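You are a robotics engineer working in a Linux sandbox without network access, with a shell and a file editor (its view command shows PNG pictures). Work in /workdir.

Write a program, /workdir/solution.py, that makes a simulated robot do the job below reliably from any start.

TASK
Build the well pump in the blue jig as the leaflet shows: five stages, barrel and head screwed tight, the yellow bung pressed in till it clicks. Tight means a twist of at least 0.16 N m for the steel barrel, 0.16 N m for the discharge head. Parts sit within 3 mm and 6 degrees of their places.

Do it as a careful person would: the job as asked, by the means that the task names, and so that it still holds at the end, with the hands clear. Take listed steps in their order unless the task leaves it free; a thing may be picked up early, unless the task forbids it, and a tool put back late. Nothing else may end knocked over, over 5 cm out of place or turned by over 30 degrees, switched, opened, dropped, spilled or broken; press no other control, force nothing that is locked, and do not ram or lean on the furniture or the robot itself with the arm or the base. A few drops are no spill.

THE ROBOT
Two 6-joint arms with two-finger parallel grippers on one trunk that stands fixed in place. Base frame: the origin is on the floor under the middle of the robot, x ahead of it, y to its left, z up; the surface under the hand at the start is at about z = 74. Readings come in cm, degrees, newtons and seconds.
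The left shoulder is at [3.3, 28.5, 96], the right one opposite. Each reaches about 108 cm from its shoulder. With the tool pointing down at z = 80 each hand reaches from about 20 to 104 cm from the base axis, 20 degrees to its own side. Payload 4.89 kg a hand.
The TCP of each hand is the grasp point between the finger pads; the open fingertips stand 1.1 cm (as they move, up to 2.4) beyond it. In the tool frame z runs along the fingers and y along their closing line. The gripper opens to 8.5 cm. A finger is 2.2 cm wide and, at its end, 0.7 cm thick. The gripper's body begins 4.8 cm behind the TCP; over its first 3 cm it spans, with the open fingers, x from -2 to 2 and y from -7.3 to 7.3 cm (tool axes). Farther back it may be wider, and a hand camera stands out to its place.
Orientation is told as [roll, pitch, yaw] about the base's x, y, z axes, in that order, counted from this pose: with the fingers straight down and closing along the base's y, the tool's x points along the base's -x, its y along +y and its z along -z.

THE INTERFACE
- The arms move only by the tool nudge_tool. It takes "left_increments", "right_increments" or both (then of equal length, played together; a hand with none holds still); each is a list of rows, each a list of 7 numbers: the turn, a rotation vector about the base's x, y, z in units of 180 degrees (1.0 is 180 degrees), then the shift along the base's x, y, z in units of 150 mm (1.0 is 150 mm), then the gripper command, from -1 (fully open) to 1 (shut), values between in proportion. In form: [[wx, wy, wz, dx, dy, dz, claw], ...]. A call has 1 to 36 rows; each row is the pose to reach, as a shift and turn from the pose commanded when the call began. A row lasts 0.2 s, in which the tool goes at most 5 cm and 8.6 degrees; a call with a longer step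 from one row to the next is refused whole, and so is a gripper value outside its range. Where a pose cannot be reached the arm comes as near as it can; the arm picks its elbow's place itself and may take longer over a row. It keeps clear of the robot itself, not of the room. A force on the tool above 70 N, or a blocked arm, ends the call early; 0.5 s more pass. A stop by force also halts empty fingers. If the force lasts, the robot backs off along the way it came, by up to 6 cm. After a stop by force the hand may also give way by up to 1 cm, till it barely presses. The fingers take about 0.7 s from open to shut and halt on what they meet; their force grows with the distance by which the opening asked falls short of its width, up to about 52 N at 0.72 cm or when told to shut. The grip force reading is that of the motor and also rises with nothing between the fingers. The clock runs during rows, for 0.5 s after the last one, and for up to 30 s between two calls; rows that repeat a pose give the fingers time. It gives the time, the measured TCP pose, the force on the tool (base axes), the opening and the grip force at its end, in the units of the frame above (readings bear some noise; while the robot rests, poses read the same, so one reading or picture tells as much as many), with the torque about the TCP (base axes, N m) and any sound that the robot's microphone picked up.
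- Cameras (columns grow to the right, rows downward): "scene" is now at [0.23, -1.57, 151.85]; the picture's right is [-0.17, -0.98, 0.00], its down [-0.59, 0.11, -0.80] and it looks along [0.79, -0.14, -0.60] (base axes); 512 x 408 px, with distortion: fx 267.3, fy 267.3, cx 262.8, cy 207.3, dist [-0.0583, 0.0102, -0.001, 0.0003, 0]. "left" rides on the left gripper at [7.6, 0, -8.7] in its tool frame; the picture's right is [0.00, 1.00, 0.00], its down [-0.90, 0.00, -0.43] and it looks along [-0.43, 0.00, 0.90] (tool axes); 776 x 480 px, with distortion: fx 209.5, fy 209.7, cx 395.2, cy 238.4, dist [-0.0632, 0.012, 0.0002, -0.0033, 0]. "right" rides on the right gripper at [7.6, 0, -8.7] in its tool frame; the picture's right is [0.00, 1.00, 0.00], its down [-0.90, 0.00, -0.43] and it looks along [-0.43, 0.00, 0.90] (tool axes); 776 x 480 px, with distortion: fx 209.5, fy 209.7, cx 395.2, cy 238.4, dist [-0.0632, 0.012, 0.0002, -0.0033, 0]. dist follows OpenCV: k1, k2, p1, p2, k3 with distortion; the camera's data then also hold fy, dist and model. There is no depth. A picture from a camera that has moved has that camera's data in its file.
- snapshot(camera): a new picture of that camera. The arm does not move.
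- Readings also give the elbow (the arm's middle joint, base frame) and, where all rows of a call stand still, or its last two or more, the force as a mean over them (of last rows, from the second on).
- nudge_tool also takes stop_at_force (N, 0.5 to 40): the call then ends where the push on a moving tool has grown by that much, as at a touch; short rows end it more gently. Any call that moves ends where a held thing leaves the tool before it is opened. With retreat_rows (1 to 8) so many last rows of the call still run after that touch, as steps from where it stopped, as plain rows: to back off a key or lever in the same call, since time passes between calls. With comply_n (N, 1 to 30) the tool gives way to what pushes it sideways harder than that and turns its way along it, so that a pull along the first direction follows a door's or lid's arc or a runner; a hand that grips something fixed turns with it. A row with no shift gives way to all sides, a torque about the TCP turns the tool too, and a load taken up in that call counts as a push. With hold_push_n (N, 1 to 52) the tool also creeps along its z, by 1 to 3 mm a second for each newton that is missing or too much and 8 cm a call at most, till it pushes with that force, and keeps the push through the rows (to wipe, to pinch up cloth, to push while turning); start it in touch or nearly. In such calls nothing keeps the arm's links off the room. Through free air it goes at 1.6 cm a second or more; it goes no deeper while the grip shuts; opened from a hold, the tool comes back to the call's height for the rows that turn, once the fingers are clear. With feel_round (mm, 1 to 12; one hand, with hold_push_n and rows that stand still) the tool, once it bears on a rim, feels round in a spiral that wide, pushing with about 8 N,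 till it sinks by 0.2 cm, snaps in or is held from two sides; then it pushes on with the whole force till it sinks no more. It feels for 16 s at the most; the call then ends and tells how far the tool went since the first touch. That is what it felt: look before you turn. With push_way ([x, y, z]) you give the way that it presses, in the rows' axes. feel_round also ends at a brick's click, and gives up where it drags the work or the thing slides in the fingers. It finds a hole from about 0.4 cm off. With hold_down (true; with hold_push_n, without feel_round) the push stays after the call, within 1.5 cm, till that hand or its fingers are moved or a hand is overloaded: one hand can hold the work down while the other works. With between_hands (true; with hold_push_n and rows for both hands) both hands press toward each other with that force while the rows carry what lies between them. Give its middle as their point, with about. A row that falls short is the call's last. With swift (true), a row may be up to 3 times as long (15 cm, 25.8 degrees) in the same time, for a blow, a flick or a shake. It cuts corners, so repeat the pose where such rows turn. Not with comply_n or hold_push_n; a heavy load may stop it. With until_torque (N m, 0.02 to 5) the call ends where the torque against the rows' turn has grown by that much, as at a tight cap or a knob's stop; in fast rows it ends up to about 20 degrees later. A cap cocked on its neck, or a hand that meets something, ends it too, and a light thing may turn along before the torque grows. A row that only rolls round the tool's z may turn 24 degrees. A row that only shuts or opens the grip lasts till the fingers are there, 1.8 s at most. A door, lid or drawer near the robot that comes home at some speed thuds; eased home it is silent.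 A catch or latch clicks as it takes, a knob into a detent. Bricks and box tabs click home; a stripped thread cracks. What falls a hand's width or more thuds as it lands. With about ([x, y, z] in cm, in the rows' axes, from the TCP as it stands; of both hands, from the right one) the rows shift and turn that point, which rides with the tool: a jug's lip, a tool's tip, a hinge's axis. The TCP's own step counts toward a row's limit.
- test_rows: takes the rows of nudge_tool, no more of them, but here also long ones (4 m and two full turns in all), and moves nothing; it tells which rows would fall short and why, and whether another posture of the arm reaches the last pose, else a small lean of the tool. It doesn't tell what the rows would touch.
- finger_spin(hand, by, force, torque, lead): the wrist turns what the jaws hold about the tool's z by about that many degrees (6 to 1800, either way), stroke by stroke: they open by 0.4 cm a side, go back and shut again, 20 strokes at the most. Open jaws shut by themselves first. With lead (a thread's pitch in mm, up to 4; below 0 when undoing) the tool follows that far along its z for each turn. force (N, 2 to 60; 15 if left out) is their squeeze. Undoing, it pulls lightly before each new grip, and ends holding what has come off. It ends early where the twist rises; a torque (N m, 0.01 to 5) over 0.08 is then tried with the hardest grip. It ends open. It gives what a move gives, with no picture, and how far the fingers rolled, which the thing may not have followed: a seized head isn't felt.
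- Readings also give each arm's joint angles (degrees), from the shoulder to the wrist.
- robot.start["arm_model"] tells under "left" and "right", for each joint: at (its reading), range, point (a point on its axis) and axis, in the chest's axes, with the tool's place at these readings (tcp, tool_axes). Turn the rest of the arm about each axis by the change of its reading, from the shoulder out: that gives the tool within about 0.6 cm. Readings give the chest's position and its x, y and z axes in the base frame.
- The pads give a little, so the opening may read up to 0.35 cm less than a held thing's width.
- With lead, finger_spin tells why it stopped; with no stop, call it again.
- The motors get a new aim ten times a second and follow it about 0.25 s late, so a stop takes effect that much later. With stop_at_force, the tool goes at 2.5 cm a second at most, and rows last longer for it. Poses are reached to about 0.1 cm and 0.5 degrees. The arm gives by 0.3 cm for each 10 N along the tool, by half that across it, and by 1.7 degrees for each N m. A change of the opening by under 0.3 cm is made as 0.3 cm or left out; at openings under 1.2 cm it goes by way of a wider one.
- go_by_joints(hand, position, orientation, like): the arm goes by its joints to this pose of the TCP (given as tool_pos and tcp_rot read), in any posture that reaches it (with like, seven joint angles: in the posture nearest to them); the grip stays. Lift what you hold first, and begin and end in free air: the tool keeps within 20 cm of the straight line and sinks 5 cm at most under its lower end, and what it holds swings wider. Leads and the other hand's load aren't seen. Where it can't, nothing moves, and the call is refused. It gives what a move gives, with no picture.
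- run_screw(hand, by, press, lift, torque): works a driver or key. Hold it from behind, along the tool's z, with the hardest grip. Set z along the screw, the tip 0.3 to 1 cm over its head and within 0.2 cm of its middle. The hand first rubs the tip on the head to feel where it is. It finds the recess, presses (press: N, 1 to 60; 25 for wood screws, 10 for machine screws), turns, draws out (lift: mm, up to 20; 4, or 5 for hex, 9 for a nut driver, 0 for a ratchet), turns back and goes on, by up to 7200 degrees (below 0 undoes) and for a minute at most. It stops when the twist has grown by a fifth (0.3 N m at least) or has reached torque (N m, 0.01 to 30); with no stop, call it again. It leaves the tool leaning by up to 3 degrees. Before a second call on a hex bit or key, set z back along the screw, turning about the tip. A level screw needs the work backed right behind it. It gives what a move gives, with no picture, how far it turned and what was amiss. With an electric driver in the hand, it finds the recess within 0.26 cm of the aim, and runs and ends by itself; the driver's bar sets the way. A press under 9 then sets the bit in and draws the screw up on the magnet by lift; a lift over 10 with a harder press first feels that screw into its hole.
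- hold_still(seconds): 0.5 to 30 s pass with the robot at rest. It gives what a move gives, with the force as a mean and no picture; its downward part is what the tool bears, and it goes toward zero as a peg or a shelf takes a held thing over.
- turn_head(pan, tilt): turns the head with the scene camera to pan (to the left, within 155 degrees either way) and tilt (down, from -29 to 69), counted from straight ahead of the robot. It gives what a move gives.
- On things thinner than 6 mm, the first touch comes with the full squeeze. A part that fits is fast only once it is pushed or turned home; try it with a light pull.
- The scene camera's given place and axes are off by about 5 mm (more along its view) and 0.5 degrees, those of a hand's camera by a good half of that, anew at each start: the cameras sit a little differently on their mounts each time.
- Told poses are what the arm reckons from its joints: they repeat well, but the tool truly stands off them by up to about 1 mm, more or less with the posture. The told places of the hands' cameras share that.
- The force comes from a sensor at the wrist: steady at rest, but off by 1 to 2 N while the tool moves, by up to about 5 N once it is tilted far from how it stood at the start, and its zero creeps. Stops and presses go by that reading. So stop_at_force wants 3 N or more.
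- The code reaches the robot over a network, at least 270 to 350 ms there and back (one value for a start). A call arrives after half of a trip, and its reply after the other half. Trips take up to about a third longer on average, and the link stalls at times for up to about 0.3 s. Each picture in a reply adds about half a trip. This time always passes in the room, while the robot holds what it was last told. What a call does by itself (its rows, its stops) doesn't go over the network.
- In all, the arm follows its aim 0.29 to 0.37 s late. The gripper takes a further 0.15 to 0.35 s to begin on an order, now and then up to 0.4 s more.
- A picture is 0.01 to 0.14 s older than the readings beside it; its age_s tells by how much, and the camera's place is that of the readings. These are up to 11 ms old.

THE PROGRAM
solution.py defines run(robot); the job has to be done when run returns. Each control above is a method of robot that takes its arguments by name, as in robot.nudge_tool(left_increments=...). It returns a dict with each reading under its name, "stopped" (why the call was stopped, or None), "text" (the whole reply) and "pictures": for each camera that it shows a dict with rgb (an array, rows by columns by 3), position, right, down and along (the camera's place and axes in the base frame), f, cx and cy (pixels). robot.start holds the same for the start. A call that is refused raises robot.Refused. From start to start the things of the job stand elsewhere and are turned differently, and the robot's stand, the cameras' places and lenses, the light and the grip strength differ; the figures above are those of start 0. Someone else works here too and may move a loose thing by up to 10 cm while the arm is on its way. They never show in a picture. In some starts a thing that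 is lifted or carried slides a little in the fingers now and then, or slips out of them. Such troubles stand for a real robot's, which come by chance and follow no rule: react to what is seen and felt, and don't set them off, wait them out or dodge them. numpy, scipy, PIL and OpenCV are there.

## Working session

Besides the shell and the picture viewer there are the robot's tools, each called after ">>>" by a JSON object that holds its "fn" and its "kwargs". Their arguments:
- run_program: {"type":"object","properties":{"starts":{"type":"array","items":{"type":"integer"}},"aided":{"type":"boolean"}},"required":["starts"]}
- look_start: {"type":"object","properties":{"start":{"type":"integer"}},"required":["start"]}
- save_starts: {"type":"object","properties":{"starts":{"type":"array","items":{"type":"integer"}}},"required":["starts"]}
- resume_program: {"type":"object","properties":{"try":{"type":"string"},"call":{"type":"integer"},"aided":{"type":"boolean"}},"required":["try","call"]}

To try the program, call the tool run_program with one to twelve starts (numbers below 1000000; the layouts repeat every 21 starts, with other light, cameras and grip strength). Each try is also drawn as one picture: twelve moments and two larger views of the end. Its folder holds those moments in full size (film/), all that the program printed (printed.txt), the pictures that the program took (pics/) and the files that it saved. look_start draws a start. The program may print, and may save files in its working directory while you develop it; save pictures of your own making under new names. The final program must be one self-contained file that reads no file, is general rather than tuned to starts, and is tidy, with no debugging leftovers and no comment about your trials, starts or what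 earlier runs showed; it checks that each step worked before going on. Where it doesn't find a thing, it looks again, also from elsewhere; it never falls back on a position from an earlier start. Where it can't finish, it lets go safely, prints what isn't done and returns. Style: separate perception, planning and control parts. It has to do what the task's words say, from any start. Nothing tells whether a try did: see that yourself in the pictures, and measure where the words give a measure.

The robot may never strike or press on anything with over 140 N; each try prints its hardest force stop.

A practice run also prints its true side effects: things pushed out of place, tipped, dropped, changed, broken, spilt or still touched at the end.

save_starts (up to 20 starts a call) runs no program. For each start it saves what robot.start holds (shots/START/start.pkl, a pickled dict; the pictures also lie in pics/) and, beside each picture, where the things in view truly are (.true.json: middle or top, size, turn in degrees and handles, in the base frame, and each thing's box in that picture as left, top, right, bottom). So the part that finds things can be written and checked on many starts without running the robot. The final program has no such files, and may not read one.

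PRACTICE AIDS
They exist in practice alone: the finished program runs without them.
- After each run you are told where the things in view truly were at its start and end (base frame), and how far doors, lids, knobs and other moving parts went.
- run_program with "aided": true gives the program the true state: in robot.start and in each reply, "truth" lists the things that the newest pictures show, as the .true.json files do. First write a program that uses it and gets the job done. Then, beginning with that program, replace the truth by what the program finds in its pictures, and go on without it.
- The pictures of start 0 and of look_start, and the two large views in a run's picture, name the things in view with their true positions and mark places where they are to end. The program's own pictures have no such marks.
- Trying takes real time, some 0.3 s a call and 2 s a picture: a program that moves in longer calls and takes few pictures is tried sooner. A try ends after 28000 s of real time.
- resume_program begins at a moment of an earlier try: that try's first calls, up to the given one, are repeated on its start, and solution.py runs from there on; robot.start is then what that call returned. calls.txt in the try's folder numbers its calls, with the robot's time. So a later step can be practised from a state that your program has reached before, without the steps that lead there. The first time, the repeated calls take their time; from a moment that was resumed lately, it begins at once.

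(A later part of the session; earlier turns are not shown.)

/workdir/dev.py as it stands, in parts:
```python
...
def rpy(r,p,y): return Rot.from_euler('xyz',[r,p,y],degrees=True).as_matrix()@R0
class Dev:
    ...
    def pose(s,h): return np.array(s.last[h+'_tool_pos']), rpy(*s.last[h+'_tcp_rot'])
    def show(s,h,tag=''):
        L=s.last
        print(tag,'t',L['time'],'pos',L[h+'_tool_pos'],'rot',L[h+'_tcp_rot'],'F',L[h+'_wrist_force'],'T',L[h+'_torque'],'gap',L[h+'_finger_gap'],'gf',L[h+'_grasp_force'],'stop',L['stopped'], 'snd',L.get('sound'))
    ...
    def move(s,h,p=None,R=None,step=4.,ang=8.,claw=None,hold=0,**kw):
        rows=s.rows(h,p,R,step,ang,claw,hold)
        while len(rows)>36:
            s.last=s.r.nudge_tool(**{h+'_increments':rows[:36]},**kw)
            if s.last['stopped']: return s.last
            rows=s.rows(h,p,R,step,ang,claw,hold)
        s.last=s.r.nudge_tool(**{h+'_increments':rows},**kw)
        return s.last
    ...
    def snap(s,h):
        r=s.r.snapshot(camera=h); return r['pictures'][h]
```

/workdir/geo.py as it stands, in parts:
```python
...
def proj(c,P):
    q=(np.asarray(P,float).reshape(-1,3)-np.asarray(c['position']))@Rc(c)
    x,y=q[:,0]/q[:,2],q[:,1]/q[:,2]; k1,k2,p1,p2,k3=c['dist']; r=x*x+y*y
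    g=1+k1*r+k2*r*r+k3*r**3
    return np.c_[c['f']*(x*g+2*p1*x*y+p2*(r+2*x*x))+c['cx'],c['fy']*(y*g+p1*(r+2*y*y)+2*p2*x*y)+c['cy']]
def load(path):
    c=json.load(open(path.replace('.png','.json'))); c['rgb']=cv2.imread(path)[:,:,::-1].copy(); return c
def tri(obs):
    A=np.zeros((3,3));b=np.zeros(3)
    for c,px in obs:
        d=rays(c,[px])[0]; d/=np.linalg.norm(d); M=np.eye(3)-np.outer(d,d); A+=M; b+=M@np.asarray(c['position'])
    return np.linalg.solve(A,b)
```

View /workdir/runs/003_start0/film.png

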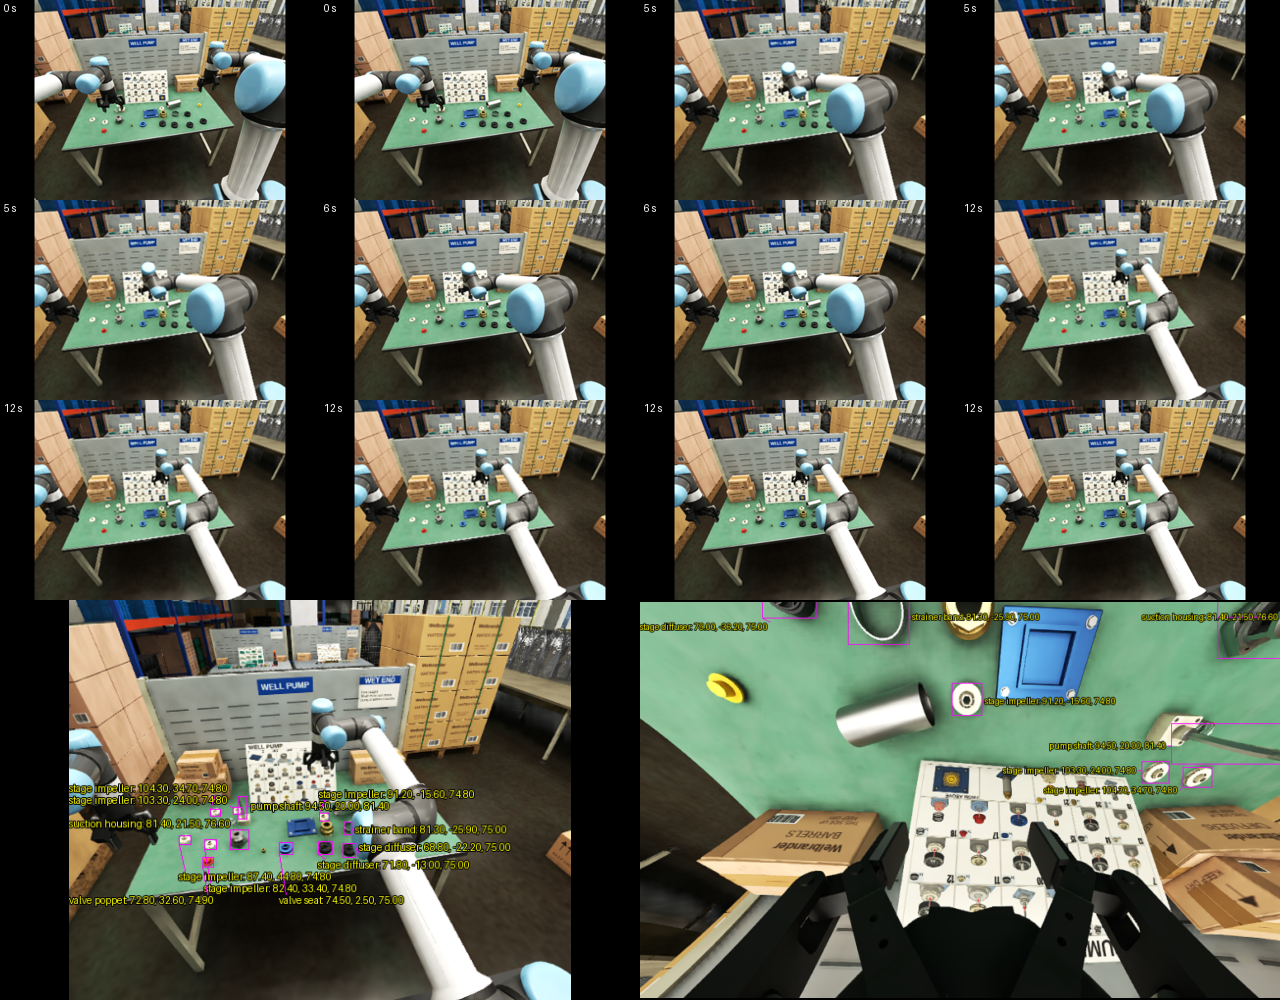

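```bash
cd /workdir; cat > kin.py <<'E'
import numpy as np, pickle
from scipy.spatial.transform import Rotation as Rot
from dev import rpy
class Kin:
    def __init__(s,start,h):
        m=start['arm_model'][h]; s.idx=[0,1,3,4,5,6]
        s.at=np.array(m['at'])[s.idx]; s.rng=np.array(m['range'])[s.idx]
        C=np.array(start['chest axes']).T; c=np.array(start['chest position'])
        s.pt=np.array(m['point'])[s.idx]@C.T+c; s.ax=np.array(m['axis'])[s.idx]@C.T; s.ax/=np.linalg.norm(s.ax,axis=1)[:,None]
        s.tcp=C@np.array(m['tcp'])+c; s.R=C@np.array(m['tool_axes']).T
    def fk(s,q):
        R=np.eye(3); t=np.zeros(3); P=[];A=[]
        for i in range(6):
            P.append(R@s.pt[i]+t); A.append(R@s.ax[i])
            Ri=Rot.from_rotvec(s.ax[i]*np.radians(q[i]-s.at[i])).as_matrix()
            t=t+R@(s.pt[i]-Ri@s.pt[i]); R=R@Ri
        return R@s.tcp+t,R@s.R,np.array(P),np.array(A)
    def ik(s,p,R,q=None):
        q=s.at.copy() if q is None else np.array(q,float)
        for it in range(100):
            x,Q,P,A=s.fk(q)
            e=np.r_[p-x,30*Rot.from_matrix(R@Q.T).as_rotvec()]
            if np.linalg.norm(e)<1e-3: break
            J=np.r_[np.cross(A,x-P).T,30*A.T]
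            dq=np.degrees(J.T@np.linalg.solve(J@J.T+1.0*np.eye(6),e))
            q=np.clip(q+dq*min(1,15/np.abs(dq).max()),s.rng[:,0],s.rng[:,1])
        return q,np.linalg.norm(e)
if __name__=='__main__':
    st=pickle.load(open('shots/0/start.pkl','rb'))
    for h in ('left','right'):
        k=Kin(st,h)
        for z in (75.5,80,85,90,95,100,105):
            out=[]
            for y in range(-60,61,10):
                lo,hi=40,125
                if k.ik(np.array([lo,y,z]),rpy(0,0,0))[1]>.05: out.append('  --'); continue
                for _ in range(8):
                    m=(lo+hi)/2
                    if k.ik(np.array([m,y,z]),rpy(0,0,0))[1]<.05: lo=m
                    else: hi=m
                out.append('%4.0f'%lo)
            print(h,z,' '.join(out))
E
python3 kin.py; for i in 0 1 2 3 4 5 6 7 8 9; do python3 -c "
import pickle
d=pickle.load(open('shots/$i/start.pkl','rb'));print(d['chest position'],d['chest axes'],d['left_tool_pos'],d['right_tool_pos'],d['head pan, tilt'],d['arm_model']['left']['point'][0], d['pictures']['left']['f'], d['pictures']['left']['dist'])"; done
```

```text
left 75.5   --   --   49   64   75   82   88   93   96   98   98   98   97
left 80   --   --   48   64   74   82   88   92   95   97   98   98   96
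left 85   --   --   47   63   73   81   87   92   95   97   97   97   96
left 90   --   --   44   61   72   80   86   91   94   96   96   96   95
left 95   --   --   41   59   70   79   85   89   92   94   95   95   93
left 100   --   --   --   56   68   77   83   87   91   93   93   93   92
left 105   --   --   --   52   65   74   81   85   89   91   91   91   89
right 75.5   97   98   98   98   96   93   88   82   75   64   49   --   --
right 80   96   98   98   97   95   92   88   82   74   64   48   --   --
right 85   96   97   97   97   95   92   87   81   73   63   47   --   --
right 90   95   96   96   96   94   90   86   80   72   61   44   --   --
right 95   93   95   95   94   92   89   85   79   70   59   41   --   --
right 100   92   93   93   93   91   87   83   77   68   56   --   --   --
right 105   89   91   91   91   89   85   81   74   65   52   --   --   --
[0.01, 0.01, 96.0] [[1.0, -0.0002, 0.0], [0.0002, 1.0, 0.0], [0.0, 0.0, 1.0]] [61.15, 17.18, 103.46] [67.58, -42.75, 105.89] [-10.0, 37.1] [6.0, 42.0, 0.0] 209.5 [-0.0632  0.012   0.0002 -0.0033  0.    ]
[0.0, 0.02, 96.01] [[1.0, -0.0002, 0.0], [0.0002, 1.0, 0.0], [0.0, 0.0, 1.0]] [54.65, 12.46, 104.16] [72.57, -33.82, 99.35] [2.0, 45.2] [6.0, 42.0, 0.0] 209.5 [-0.0632  0.012   0.0002 -0.0033  0.    ]
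[0.01, 0.02, 96.02] [[1.0, -0.0002, 0.0], [0.0002, 1.0, 0.0], [0.0, 0.0, 1.0]] [54.46, 13.28, 105.3] [70.69, -35.86, 102.07] [2.5, 42.5] [6.0, 42.0, 0.0] 209.5 [-0.0632  0.012   0.0002 -0.0033  0.    ]
[0.01, 0.01, 95.99] [[1.0, -0.0002, 0.0], [0.0002, 1.0, 0.0], [0.0, 0.0, 1.0]] [58.97, 30.37, 103.81] [69.49, -36.31, 102.22] [0.8, 42.5] [6.0, 42.0, 0.0] 209.5 [-0.0632  0.012   0.0002 -0.0033  0.    ]
[-0.01, 0.0, 96.0] [[1.0, 0.0, 0.0], [0.0, 1.0, 0.0], [0.0, 0.0, 1.0]] [53.35, 17.2, 106.43] [51.3, -30.3, 102.63] [-3.5, 41.1] [6.0, 42.0, 0.0] 209.5 [-0.0632  0.012   0.0002 -0.0033  0.    ]
[0.0, 0.01, 96.0] [[1.0, -0.0002, 0.0], [0.0002, 1.0, 0.0], [0.0, 0.0, 1.0]] [58.14, 21.31, 99.4] [61.82, -18.11, 104.1] [1.7, 42.9] [6.0, 42.0, 0.0] 209.5 [-0.0632  0.012   0.0002 -0.0033  0.    ]
[-0.01, 0.01, 96.0] [[1.0, -0.0002, 0.0], [0.0002, 1.0, 0.0], [0.0, 0.0, 1.0]] [55.45, 8.19, 106.09] [56.0, -28.27, 103.99] [-12.3, 37.1] [6.0, 42.0, 0.0] 209.5 [-0.0632  0.012   0.0002 -0.0033  0.    ]
[0.02, 0.0, 96.0] [[1.0, -0.0002, 0.0], [0.0002, 1.0, 0.0], [0.0, 0.0, 1.0]] [53.44, 16.94, 107.52] [59.45, -25.46, 98.54] [-1.4, 37.2] [6.0, 42.0, 0.0] 209.5 [-0.0632  0.012   0.0002 -0.0033  0.    ]
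[0.01, -0.01, 95.99] [[1.0, -0.0002, 0.0], [0.0002, 1.0, 0.0], [0.0, 0.0, 1.0]] [67.04, 34.32, 108.61] [69.05, -33.09, 99.29] [5.9, 45.1] [6.0, 42.0, 0.0] 209.5 [-0.0632  0.012   0.0002 -0.0033  0.    ]
[-0.01, -0.0, 96.01] [[1.0, -0.0002, 0.0], [0.0002, 1.0, 0.0], [0.0, 0.0, 1.0]] [65.67, 25.08, 101.0] [61.39, -31.23, 106.21] [3.6, 42.9] [6.0, 42.0, 0.0] 209.5 [-0.0632  0.012   0.0002 -0.0033  0.    ]
```

View /workdir/runs/003_start0/pics/004_right.png

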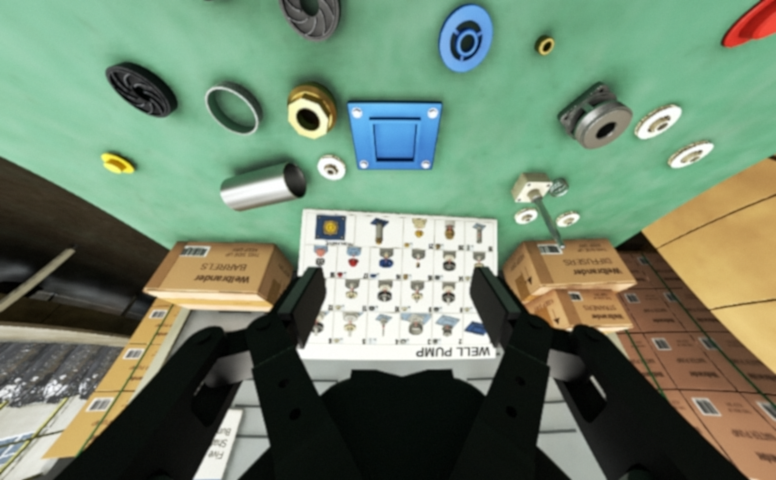

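```bash
cd /workdir; python3 -c "
from geo import *
a=load('runs/003_start0/pics/004_right.png'); s=load('shots/0/pics/000_scene.png')
print(tri([(a,[497,220]),(s,[185.5,212])]),tri([(a,[303,209]),(s,[273,206])]),tri([(a,[497,358]),(s,[180,147])]),tri([(a,[297,359]),(s,[270,142.5])]))
from kin import *
st=pickle.load(open('shots/0/start.pkl','rb'))
for h in ('left','right'):
  k=Kin(st,h)
  for y in (-20,-12,-4,4,12):
    print(h,y,[ (x,z,round(k.ik(np.array([x,y,z]),rpy(0,-55,0))[1],2)) for x,z in ((102,84),(106,90),(110,96))])
"
```

```text
[103.12844948  16.99076384  75.101098  ] [101.46871102 -24.46281437  73.91302865] [118.54178302  16.24830067 100.41448103] [117.95270984 -25.66883254  99.97526957]
left -20 [(102, 84, np.float64(46.5)), (106, 90, np.float64(55.39)), (110, 96, np.float64(52.35))]
left -12 [(102, 84, np.float64(8.34)), (106, 90, np.float64(42.83)), (110, 96, np.float64(40.62))]
left -4 [(102, 84, np.float64(10.33)), (106, 90, np.float64(31.09)), (110, 96, np.float64(43.07))]
left 4 [(102, 84, np.float64(0.0)), (106, 90, np.float64(2.27)), (110, 96, np.float64(32.03))]
left 12 [(102, 84, np.float64(0.0)), (106, 90, np.float64(0.0)), (110, 96, np.float64(15.5))]
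right -20 [(102, 84, np.float64(0.0)), (106, 90, np.float64(0.0)), (110, 96, np.float64(0.0))]
right -12 [(102, 84, np.float64(0.0)), (106, 90, np.float64(0.0)), (110, 96, np.float64(1.16))]
right -4 [(102, 84, np.float64(0.0)), (106, 90, np.float64(2.65)), (110, 96, np.float64(20.97))]
right 4 [(102, 84, np.float64(1.93)), (106, 90, np.float64(19.82)), (110, 96, np.float64(14.95))]
right 12 [(102, 84, np.float64(8.44)), (106, 90, np.float64(43.75)), (110, 96, np.float64(45.54))]
```

```bash
cd /workdir; cat > solution.py <<'E'
import sys; sys.path.insert(0,'/workdir')
from dev import *
def P(s,n,y): return [102.5+.51*s-.86*n-(0.04*(-y) if y<0 else 0),y,74+.86*s+.51*n]
def run(robot):
    d=Dev(robot)
    d.move('left',[55,40,104],rpy(0,0,0))
    d.move('right',[80,-18,102],rpy(0,-55,0))
    for y in (-18,-5):
        d.move('right',P(14,4,y),rpy(0,-55,0)); d.show('right'); d.snap('right')
    d.move('right',[80,-18,102],rpy(0,-55,0))
    Rr=rpy(0,-55,0)
    for a in (70,145): d.move('right',None,Rr@Rot.from_euler('z',a,degrees=True).as_matrix()); d.show('right')
    R=Rr@Rot.from_euler('z',145,degrees=True).as_matrix()
    for y,s in ((-13,10),(-13,18),(-3,16),(-3,10)):
        d.move('right',P(s,4.5,y),R); d.show('right'); d.snap('right')
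    d.move('right',[80,-18,102],R)
    d.move('right',[70,-42,104],R)
    d.move('left',[80,10,106],rpy(0,-55,0))
    d.move('left',P(14,4,8),rpy(0,-55,0)); d.show('left'); d.snap('left')
    d.move('left',[88,8,102],rpy(0,-55,0))
    for a in (-70,-145): d.move('left',None,Rr@Rot.from_euler('z',a,degrees=True).as_matrix()); d.show('left')
    R=Rr@Rot.from_euler('z',-145,degrees=True).as_matrix()
    for y,s in ((6,10),(6,18)):
        d.move('left',P(s,4.5,y),R); d.show('left'); d.snap('left')
E
```

```text
(no output)
```

>>> {"fn": "run_program", "kwargs": {"starts": [0]}}

```text
start 0: the program ran to its end; ended at 51 s after 29 calls; force stops 0; side effects: none; picture: runs/004_start0/film.png
truly, at the start (base frame, cm): suction housing middle [81.4, 21.5, 76.6], turned -124.0 degrees; strainer band middle [81.3, -25.9, 75.0], turned 156.0 degrees; pump shaft middle [94.5, 20.0, 81.4], turned -90.0 degrees; stage impeller middle [103.3, 24.0, 74.8], turned 178.0 degrees; stage diffuser middle [71.8, -13.0, 75.0], turned 26.0 degrees; stage impeller middle [87.4, 44.8, 74.8], turned -8.0 degrees; stage diffuser middle [66.6, -34.1, 75.0], turned -56.0 degrees; stage impeller middle [82.4, 33.4, 74.8], turned -172.0 degrees; stage diffuser middle [68.3, -46.3, 75.0], turned -163.0 degrees; stage impeller middle [91.2, -15.6, 74.8], turned 88.0 degrees; stage diffuser middle [68.8, -22.2, 75.0], turned -116.0 degrees; stage impeller middle [104.3, 34.7, 74.8], turned -39.0 degrees; stage diffuser middle [79.0, -36.2, 75.0], turned -157.0 degrees; bronze bush middle [74.6, 11.4, 74.7], turned 11.0 degrees; valve seat middle [74.5, 2.5, 75.0], turned -2.0 degrees; valve poppet middle [72.8, 32.6, 74.9], turned -143.0 degrees
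truly, at the end (base frame, cm): suction housing middle [81.4, 21.5, 76.6], turned -124.0 degrees; strainer band middle [81.3, -25.9, 75.0], turned 156.0 degrees; pump shaft middle [94.5, 20.0, 81.4], turned -90.0 degrees; stage impeller middle [103.3, 24.0, 74.8], turned 178.0 degrees; stage diffuser middle [71.8, -13.0, 75.0], turned 26.0 degrees; stage impeller middle [87.4, 44.8, 74.8], turned -8.0 degrees; stage diffuser middle [66.6, -34.1, 75.0], turned -56.0 degrees; stage diffuser middle [68.3, -46.3, 75.0], turned -163.0 degrees; stage impeller middle [91.2, -15.6, 74.8], turned 88.0 degrees; stage diffuser middle [68.8, -22.2, 75.0], turned -116.0 degrees; stage diffuser middle [79.0, -36.2, 75.0], turned -157.0 degrees; valve seat middle [74.5, 2.5, 75.0], turned -2.0 degrees; valve poppet middle [72.8, 32.6, 74.9], turned -143.0 degrees; valve spring middle [94.7, 25.7, 74.8], turned -82.0 degrees; steel barrel middle [93.1, -27.1, 77.0], turned 104.0 degrees; discharge head middle [81.3, -15.4, 76.2], turned 90.0 degrees
 t 7.2 pos [105.52, -18.05, 88.16] rot [-0.4, -55.4, 0.5] F [0.3, 2.4, -2.3] T [-0.16, -0.26, -0.33] gap 8.52 gf 0.2 stop None snd None
 t 9.4 pos [105.97, -5.06, 88.05] rot [0.5, -54.8, -0.6] F [-0.8, 2.2, -1.8] T [-0.14, -0.29, -0.3] gap 8.52 gf 0.1 stop None snd None
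 t 15.4 pos [80.05, -17.94, 101.97] rot [53.1, -16.3, -78.4] F [-0.7, 2.6, -1.7] T [-0.18, -0.27, -0.35] gap 8.52 gf 0.0 stop None snd None
 t 18.3 pos [80.04, -17.94, 102.0] rot [39.8, 42.2, -128.8] F [0.0, 2.2, -2.4] T [-0.12, -0.29, -0.3] gap 8.52 gf 0.1 stop None snd None
 t 21.1 pos [103.13, -12.99, 84.92] rot [39.1, 41.9, -129.6] F [-0.7, 2.1, -2.1] T [-0.13, -0.34, -0.3] gap 8.52 gf 0.0 stop None snd None
 t 23.3 pos [107.29, -13.06, 91.72] rot [39.4, 42.0, -129.4] F [-1.1, 2.8, -2.8] T [-0.19, -0.44, -0.39] gap 8.52 gf 0.0 stop None snd None
 t 25.3 pos [106.74, -5.92, 90.65] rot [39.1, 42.5, -129.5] F [-0.6, 1.4, -2.0] T [-0.08, -0.3, -0.22] gap 8.52 gf 0.1 stop None snd None
 t 27.1 pos [103.61, -3.07, 84.92] rot [39.5, 42.2, -129.2] F [-0.5, 1.9, -1.7] T [-0.11, -0.25, -0.26] gap 8.52 gf 0.1 stop None snd None
 t 38.3 pos [106.21, 8.09, 88.12] rot [0.0, -55.0, 0.1] F [-1.9, -1.2, 1.8] T [0.04, 0.07, 0.17] gap 8.52 gf 0.1 stop None snd None
 t 43.6 pos [88.04, 7.95, 101.97] rot [-53.2, -16.2, 77.9] F [-0.8, -1.7, 0.9] T [0.1, 0.06, 0.23] gap 8.52 gf 0.0 stop None snd None
 t 46.6 pos [88.03, 7.95, 101.96] rot [-39.4, 42.3, 129.3] F [-0.4, -0.8, 1.6] T [0.05, 0.17, 0.13] gap 8.52 gf 0.0 stop None snd None
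 t 48.7 pos [103.66, 5.98, 84.95] rot [-39.1, 41.9, 129.5] F [-0.5, 0.0, 1.8] T [-0.04, 0.19, 0.03] gap 8.52 gf 0.1 stop None snd None
 t 50.6 pos [106.75, 6.0, 90.15] rot [-39.3, 42.1, 129.5] F [-0.8, -1.3, 1.3] T [0.08, 0.1, 0.18] gap 8.52 gf 0.0 stop None snd None
```

```bash
cd /workdir; ls runs/004_start0/pics/*.png; cat > tmp/rect.py <<'E'
import sys; sys.path.insert(0,'/workdir')
from geo import *
import glob
O=np.array([118.6,16.8,100.3]); U=np.array([101.5-103.1,-41.5,0]);U/=np.linalg.norm(U); V=np.array([-15.7,.6,-26.3]);V/=np.linalg.norm(V)
S=36
u,v=np.meshgrid(np.arange(-1,44,1/S),np.arange(-1,32,1/S))
P=O+u[...,None]*U+v[...,None]*V
for i,f in enumerate(sorted(glob.glob('runs/004_start0/pics/0*.png'))[3:]):
    c=load(f); m=proj(c,P).reshape(*u.shape,2).astype(np.float32)
    im=cv2.remap(c['rgb'],m[...,0],m[...,1],cv2.INTER_LANCZOS4)
    cv2.imwrite('tmp/leaf%d.png'%i,im[:,:,::-1]); print(i,f)
E
python3 tmp/rect.py
```

```text
runs/004_start0/pics/000_left.png
runs/004_start0/pics/000_right.png
runs/004_start0/pics/000_scene.png
runs/004_start0/pics/005_right.png
runs/004_start0/pics/007_right.png
runs/004_start0/pics/014_right.png
runs/004_start0/pics/017_right.png
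runs/004_start0/pics/019_right.png
runs/004_start0/pics/021_right.png
runs/004_start0/pics/028_left.png
runs/004_start0/pics/035_left.png
runs/004_start0/pics/037_left.png
0 runs/004_start0/pics/005_right.png
1 runs/004_start0/pics/007_right.png
2 runs/004_start0/pics/014_right.png
3 runs/004_start0/pics/017_right.png
4 runs/004_start0/pics/019_right.png
5 runs/004_start0/pics/021_right.png
6 runs/004_start0/pics/028_left.png
7 runs/004_start0/pics/035_left.png
8 runs/004_start0/pics/037_left.png
```

View /workdir/tmp/leaf7.png

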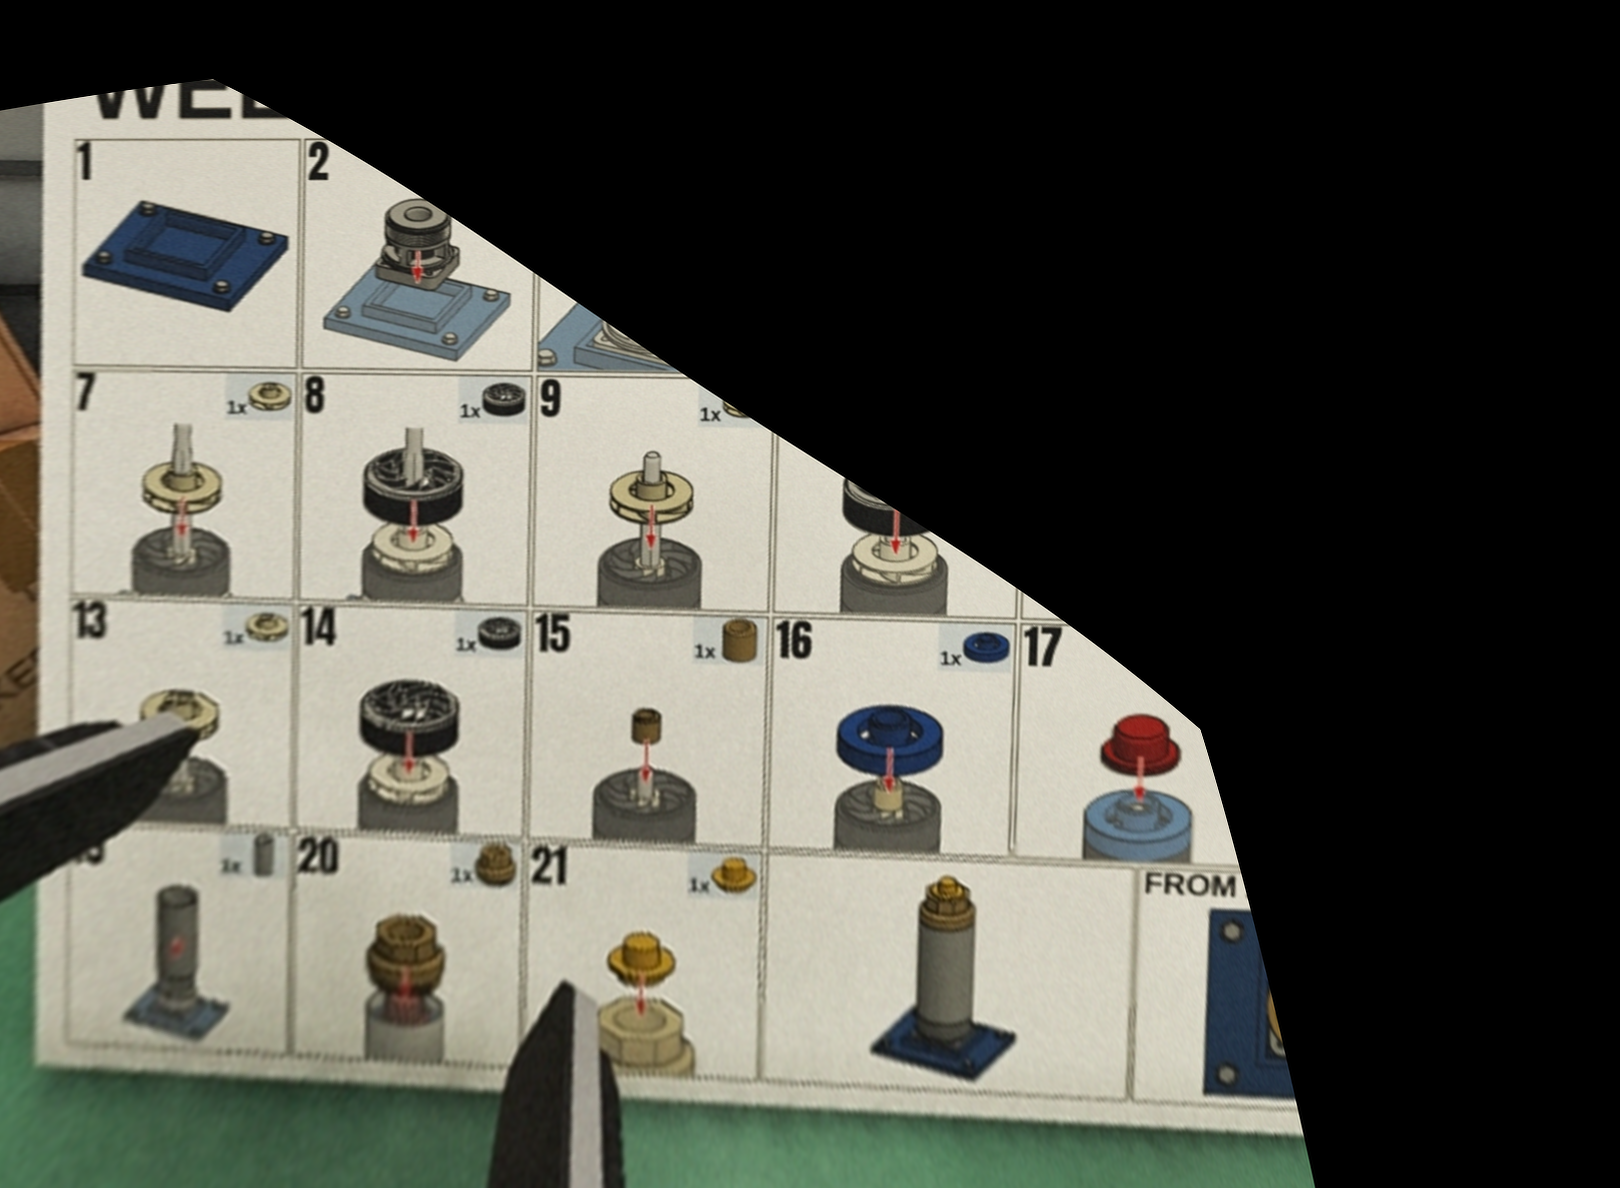

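View /workdir/tmp/leaf2.png

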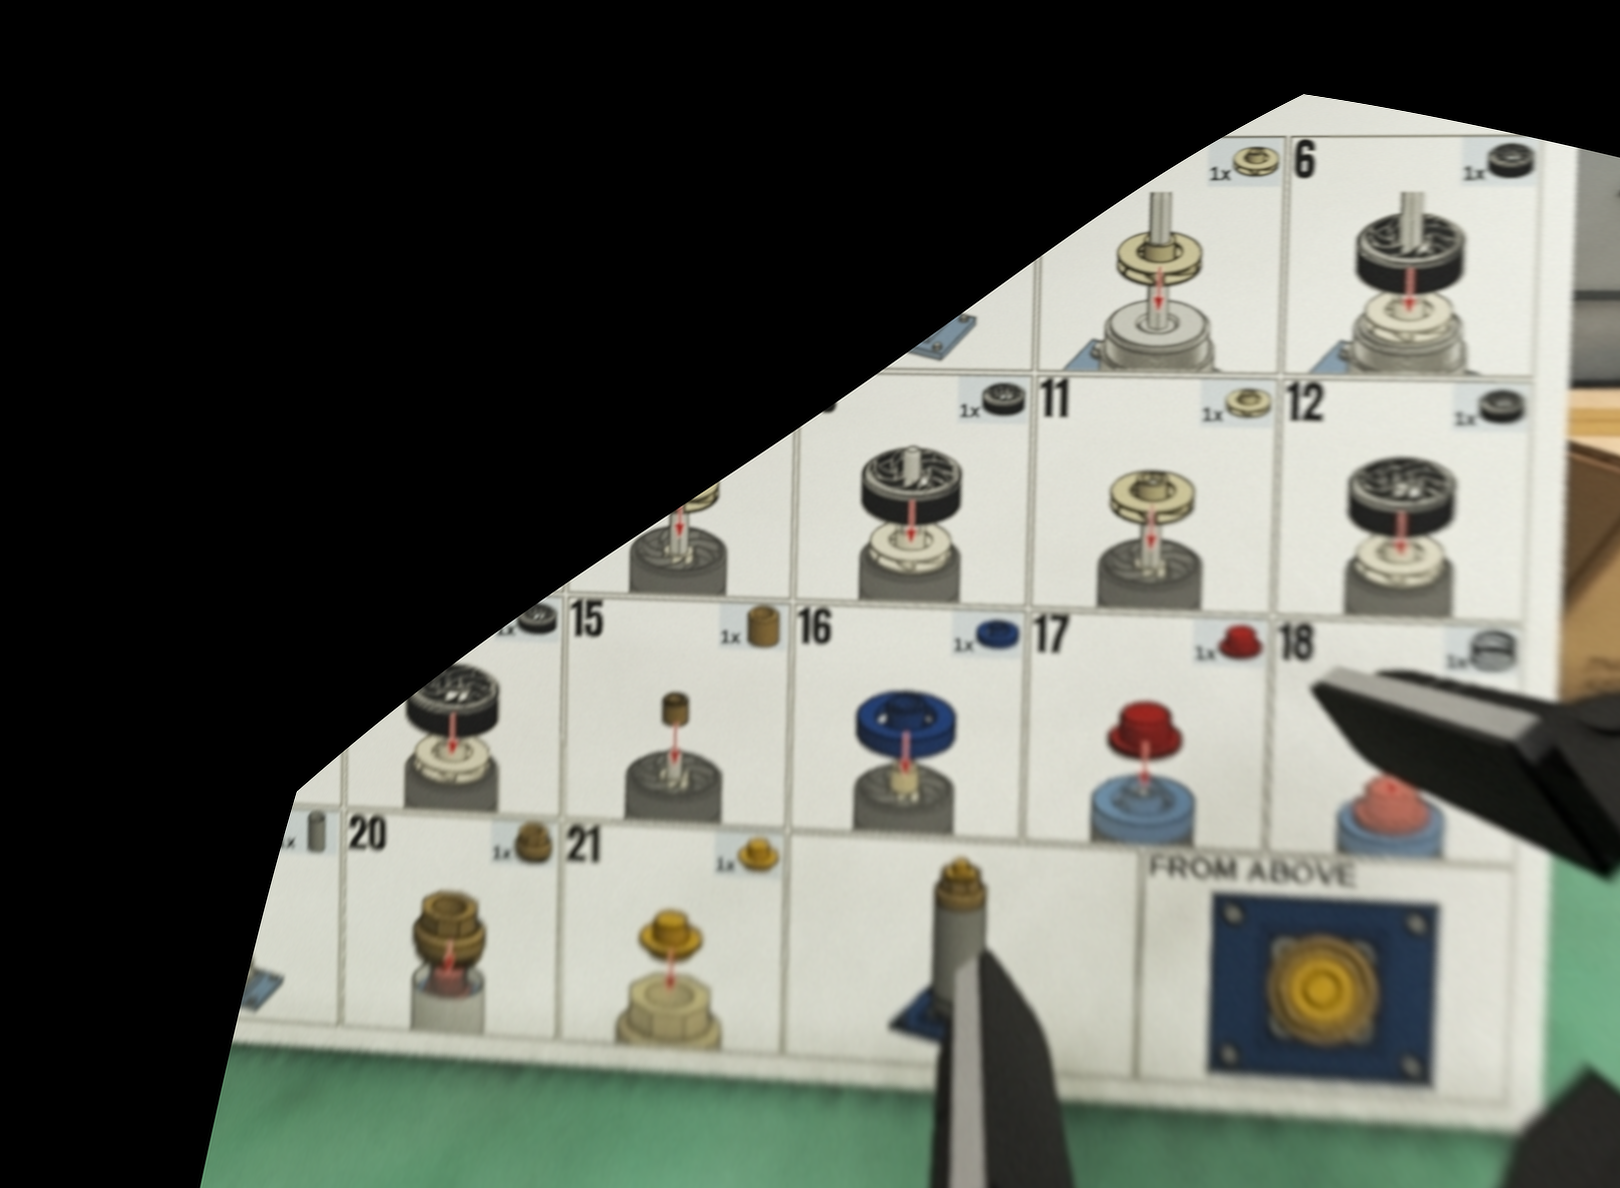

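```bash
cd /workdir; python3 -c "
import cv2,numpy as np
a=cv2.imread('tmp/leaf8.png')[100:400,50:1000]; b=cv2.imread('tmp/leaf3.png')[100:400,600:1550]; c=cv2.imread('tmp/leaf0.png')[600:900,600:1550]
cv2.imwrite('tmp/a.png',cv2.resize(np.vstack([a,b,c]),None,fx=1.5,fy=1.5,interpolation=cv2.INTER_CUBIC))
"
```

```text
(no output)
```

View /workdir/tmp/a.png

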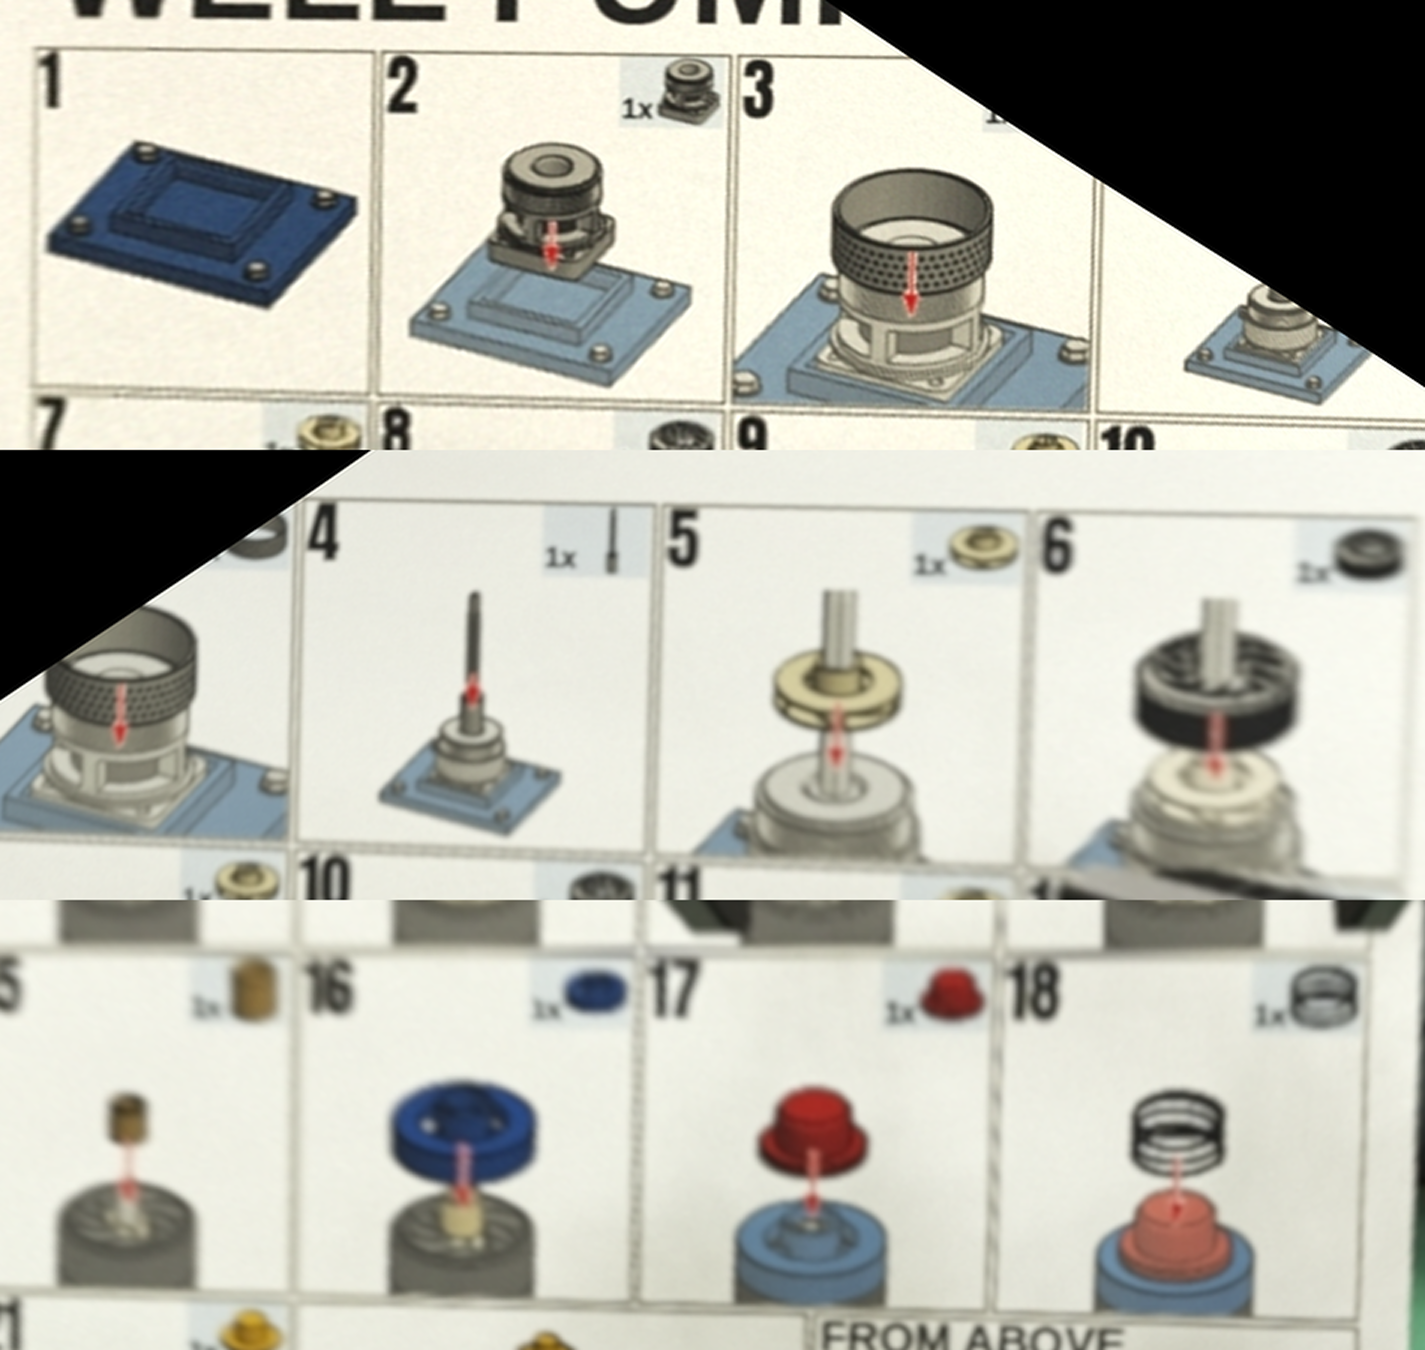

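```bash
cd /workdir; cat > tmp/ortho.py <<'E'
import sys; sys.path.insert(0,'/workdir')
from geo import *
S=5
ims=[]
for i in range(10):
    st=pickle.load(open('shots/%d/start.pkl'%i,'rb'))
    x,y=np.meshgrid(np.arange(122,56,-1/S),np.arange(70,-70,-1/S),indexing='ij')
    P=np.stack([x,y,np.full_like(x,75)],-1)
    c=st['pictures']['scene']; m=proj(c,P).reshape(*x.shape,2).astype(np.float32)
    im=cv2.remap(c['rgb'],m[...,0],m[...,1],cv2.INTER_CUBIC)
    for gx in range(60,121,10): cv2.putText(im,str(gx),(0,int((122-gx)*S)),0,.4,(255,0,0))
    for gy in range(-60,61,20): cv2.putText(im,str(gy),(int((70-gy)*S),325),0,.4,(255,0,0))
    ims.append(im[:,:,::-1])
cv2.imwrite('tmp/a.png',np.vstack([np.hstack(ims[2*k:2*k+2]) for k in range(5)]))
E
python3 tmp/ortho.py
```

```text
(no output)
```

View /workdir/tmp/a.png

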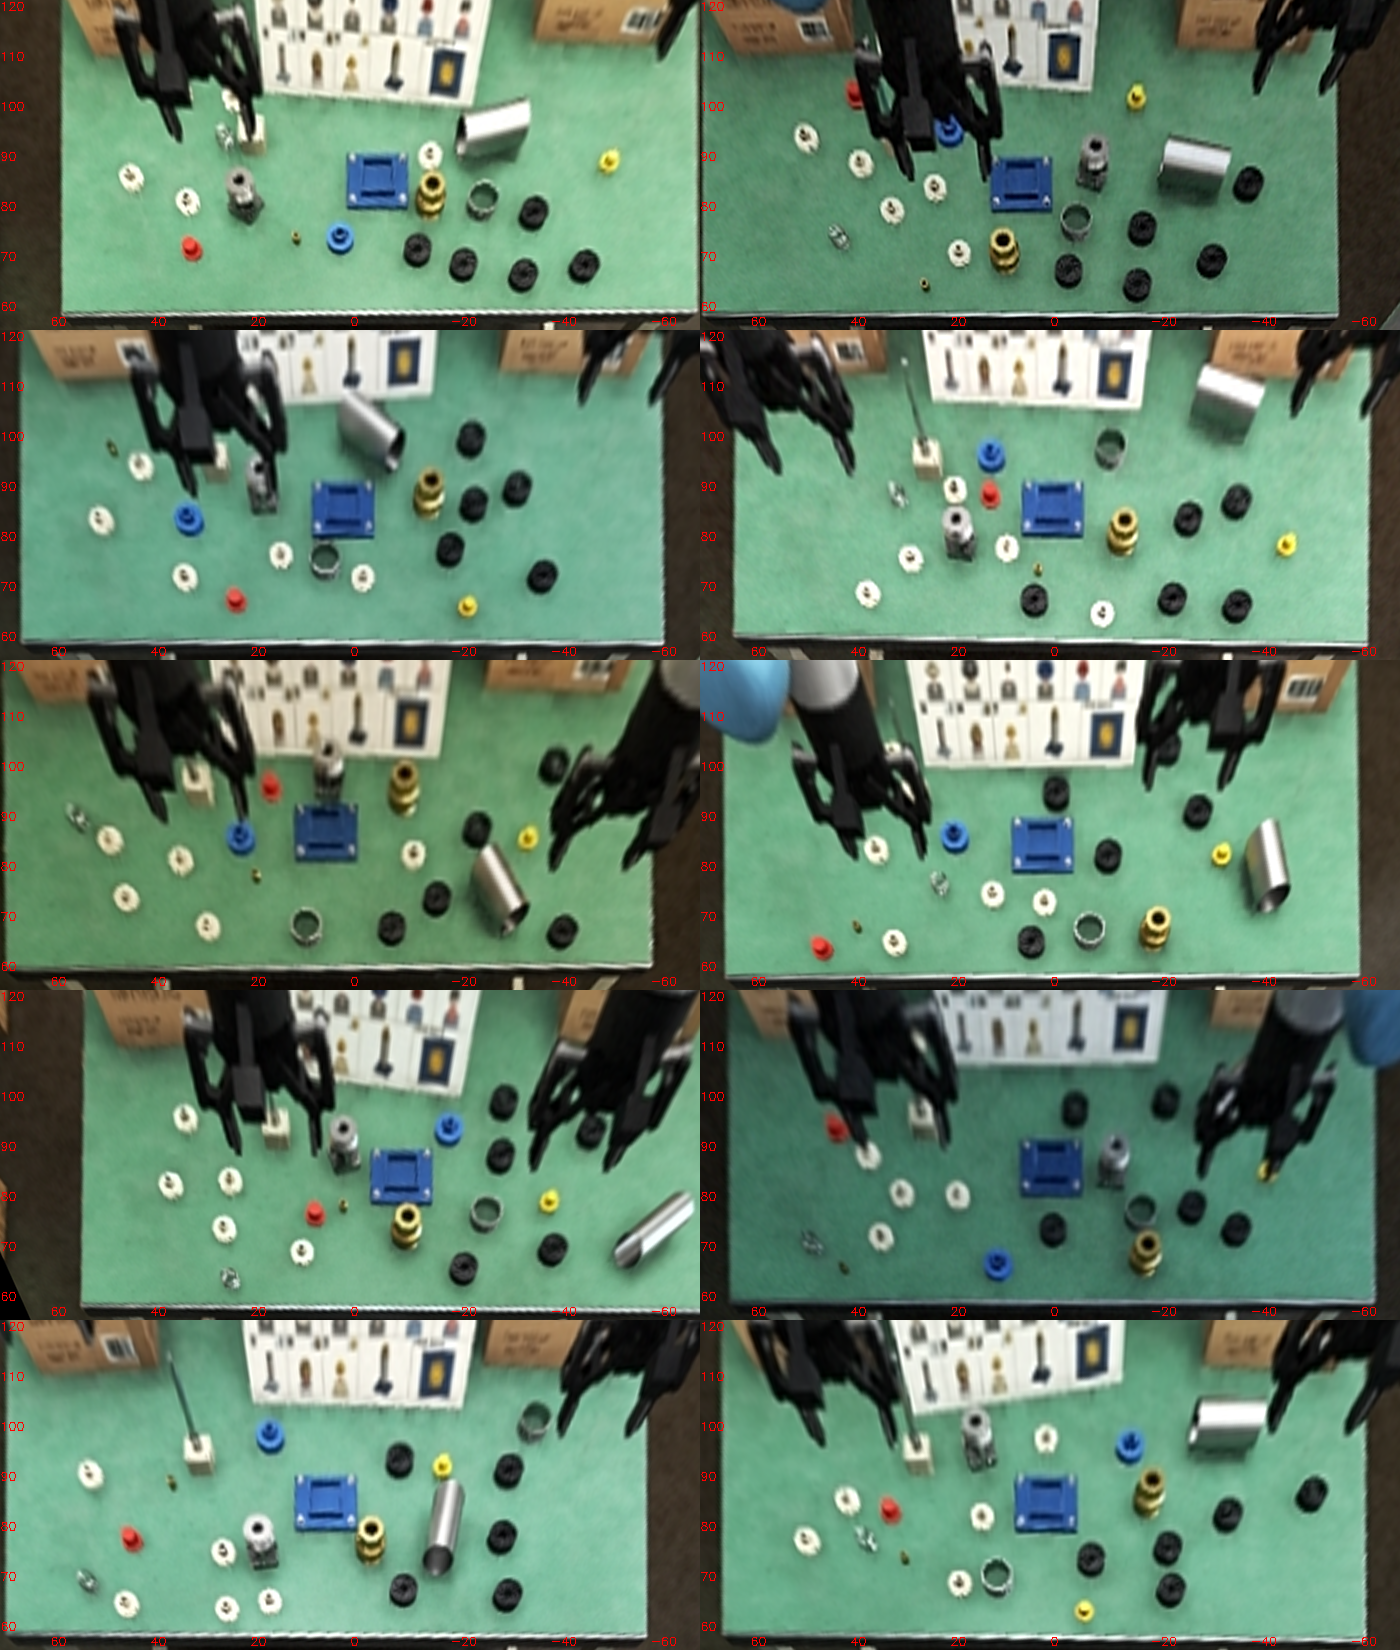

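```bash
cd /workdir; cat > solution.py <<'E'
import sys; sys.path.insert(0,'/workdir')
from dev import *
def run(robot):
    d=Dev(robot)
    print([ (t['name'],t['centre']) for t in robot.start['truth']] if isinstance(robot.start['truth'],list) else robot.start['truth'])
    out={}
    def look(h,name,x,y,top,pit=0):
        for k,(dx,dz) in enumerate(((6.5,3.0),(-2,3.))):
            d.move(h,[x+dx,y,top+dz],rpy(0,pit,0)); 
            r=robot.snapshot(camera=h); c=r['pictures'][h]; c['tool']=d.pose(h); c['truth']=r.get('truth'); out[name+str(k)]=c
            d.show(h,name)
        d.move(h,[x-2,y,88],rpy(0,0,0))
    d.move('left',[70,32,88],rpy(0,0,0))
    look('left','poppet',72.8,32.6,76)
    look('left','imp',82.4,33.4,75.6)
    look('left','imp2',87.4,44.8,75.6)
    d.move('left',[79,21.5,88])
    look('left','housing',81.4,21.5,79.2)
    look('left','bush',74.6,11.4,75.6)
    look('left','seat',74.5,2.5,76)
    d.move('left',[82,22,92])
    d.move('left',[88,20,92]); c=d.snap('left'); c['tool']=d.pose('left'); out['shaft0']=c
    d.move('left',[88,20,84]); c=d.snap('left'); c['tool']=d.pose('left'); out['shaft1']=c
    d.move('left',[88,20,92]); d.move('left',[96,20,92]); c=d.snap('left'); c['tool']=d.pose('left'); out['shaft2']=c
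    d.move('left',[88,30,92]); d.move('left',[93,30,80]); c=d.snap('left'); c['tool']=d.pose('left'); out['spring0']=c
    d.move('left',[88,34,92])
    d.move('left',[55,40,100])
    d.move('right',[70,-40,88],rpy(0,0,0))
    look('right','diff',68.8,-22.2,76)
    look('right','band',81.3,-25.9,76)
    look('right','head',81.3,-15.4,78.5)
    look('right','jig',85,-5,76)
    d.move('right',[88,-27,88])
    look('right','barrel',90,-27,80)
    d.move('right',[88,-52,88])
    look('right','bung',89.5,-52,76)
    pickle.dump(out,open('looks.pkl','wb'))
E
```

```text
(no output)
```

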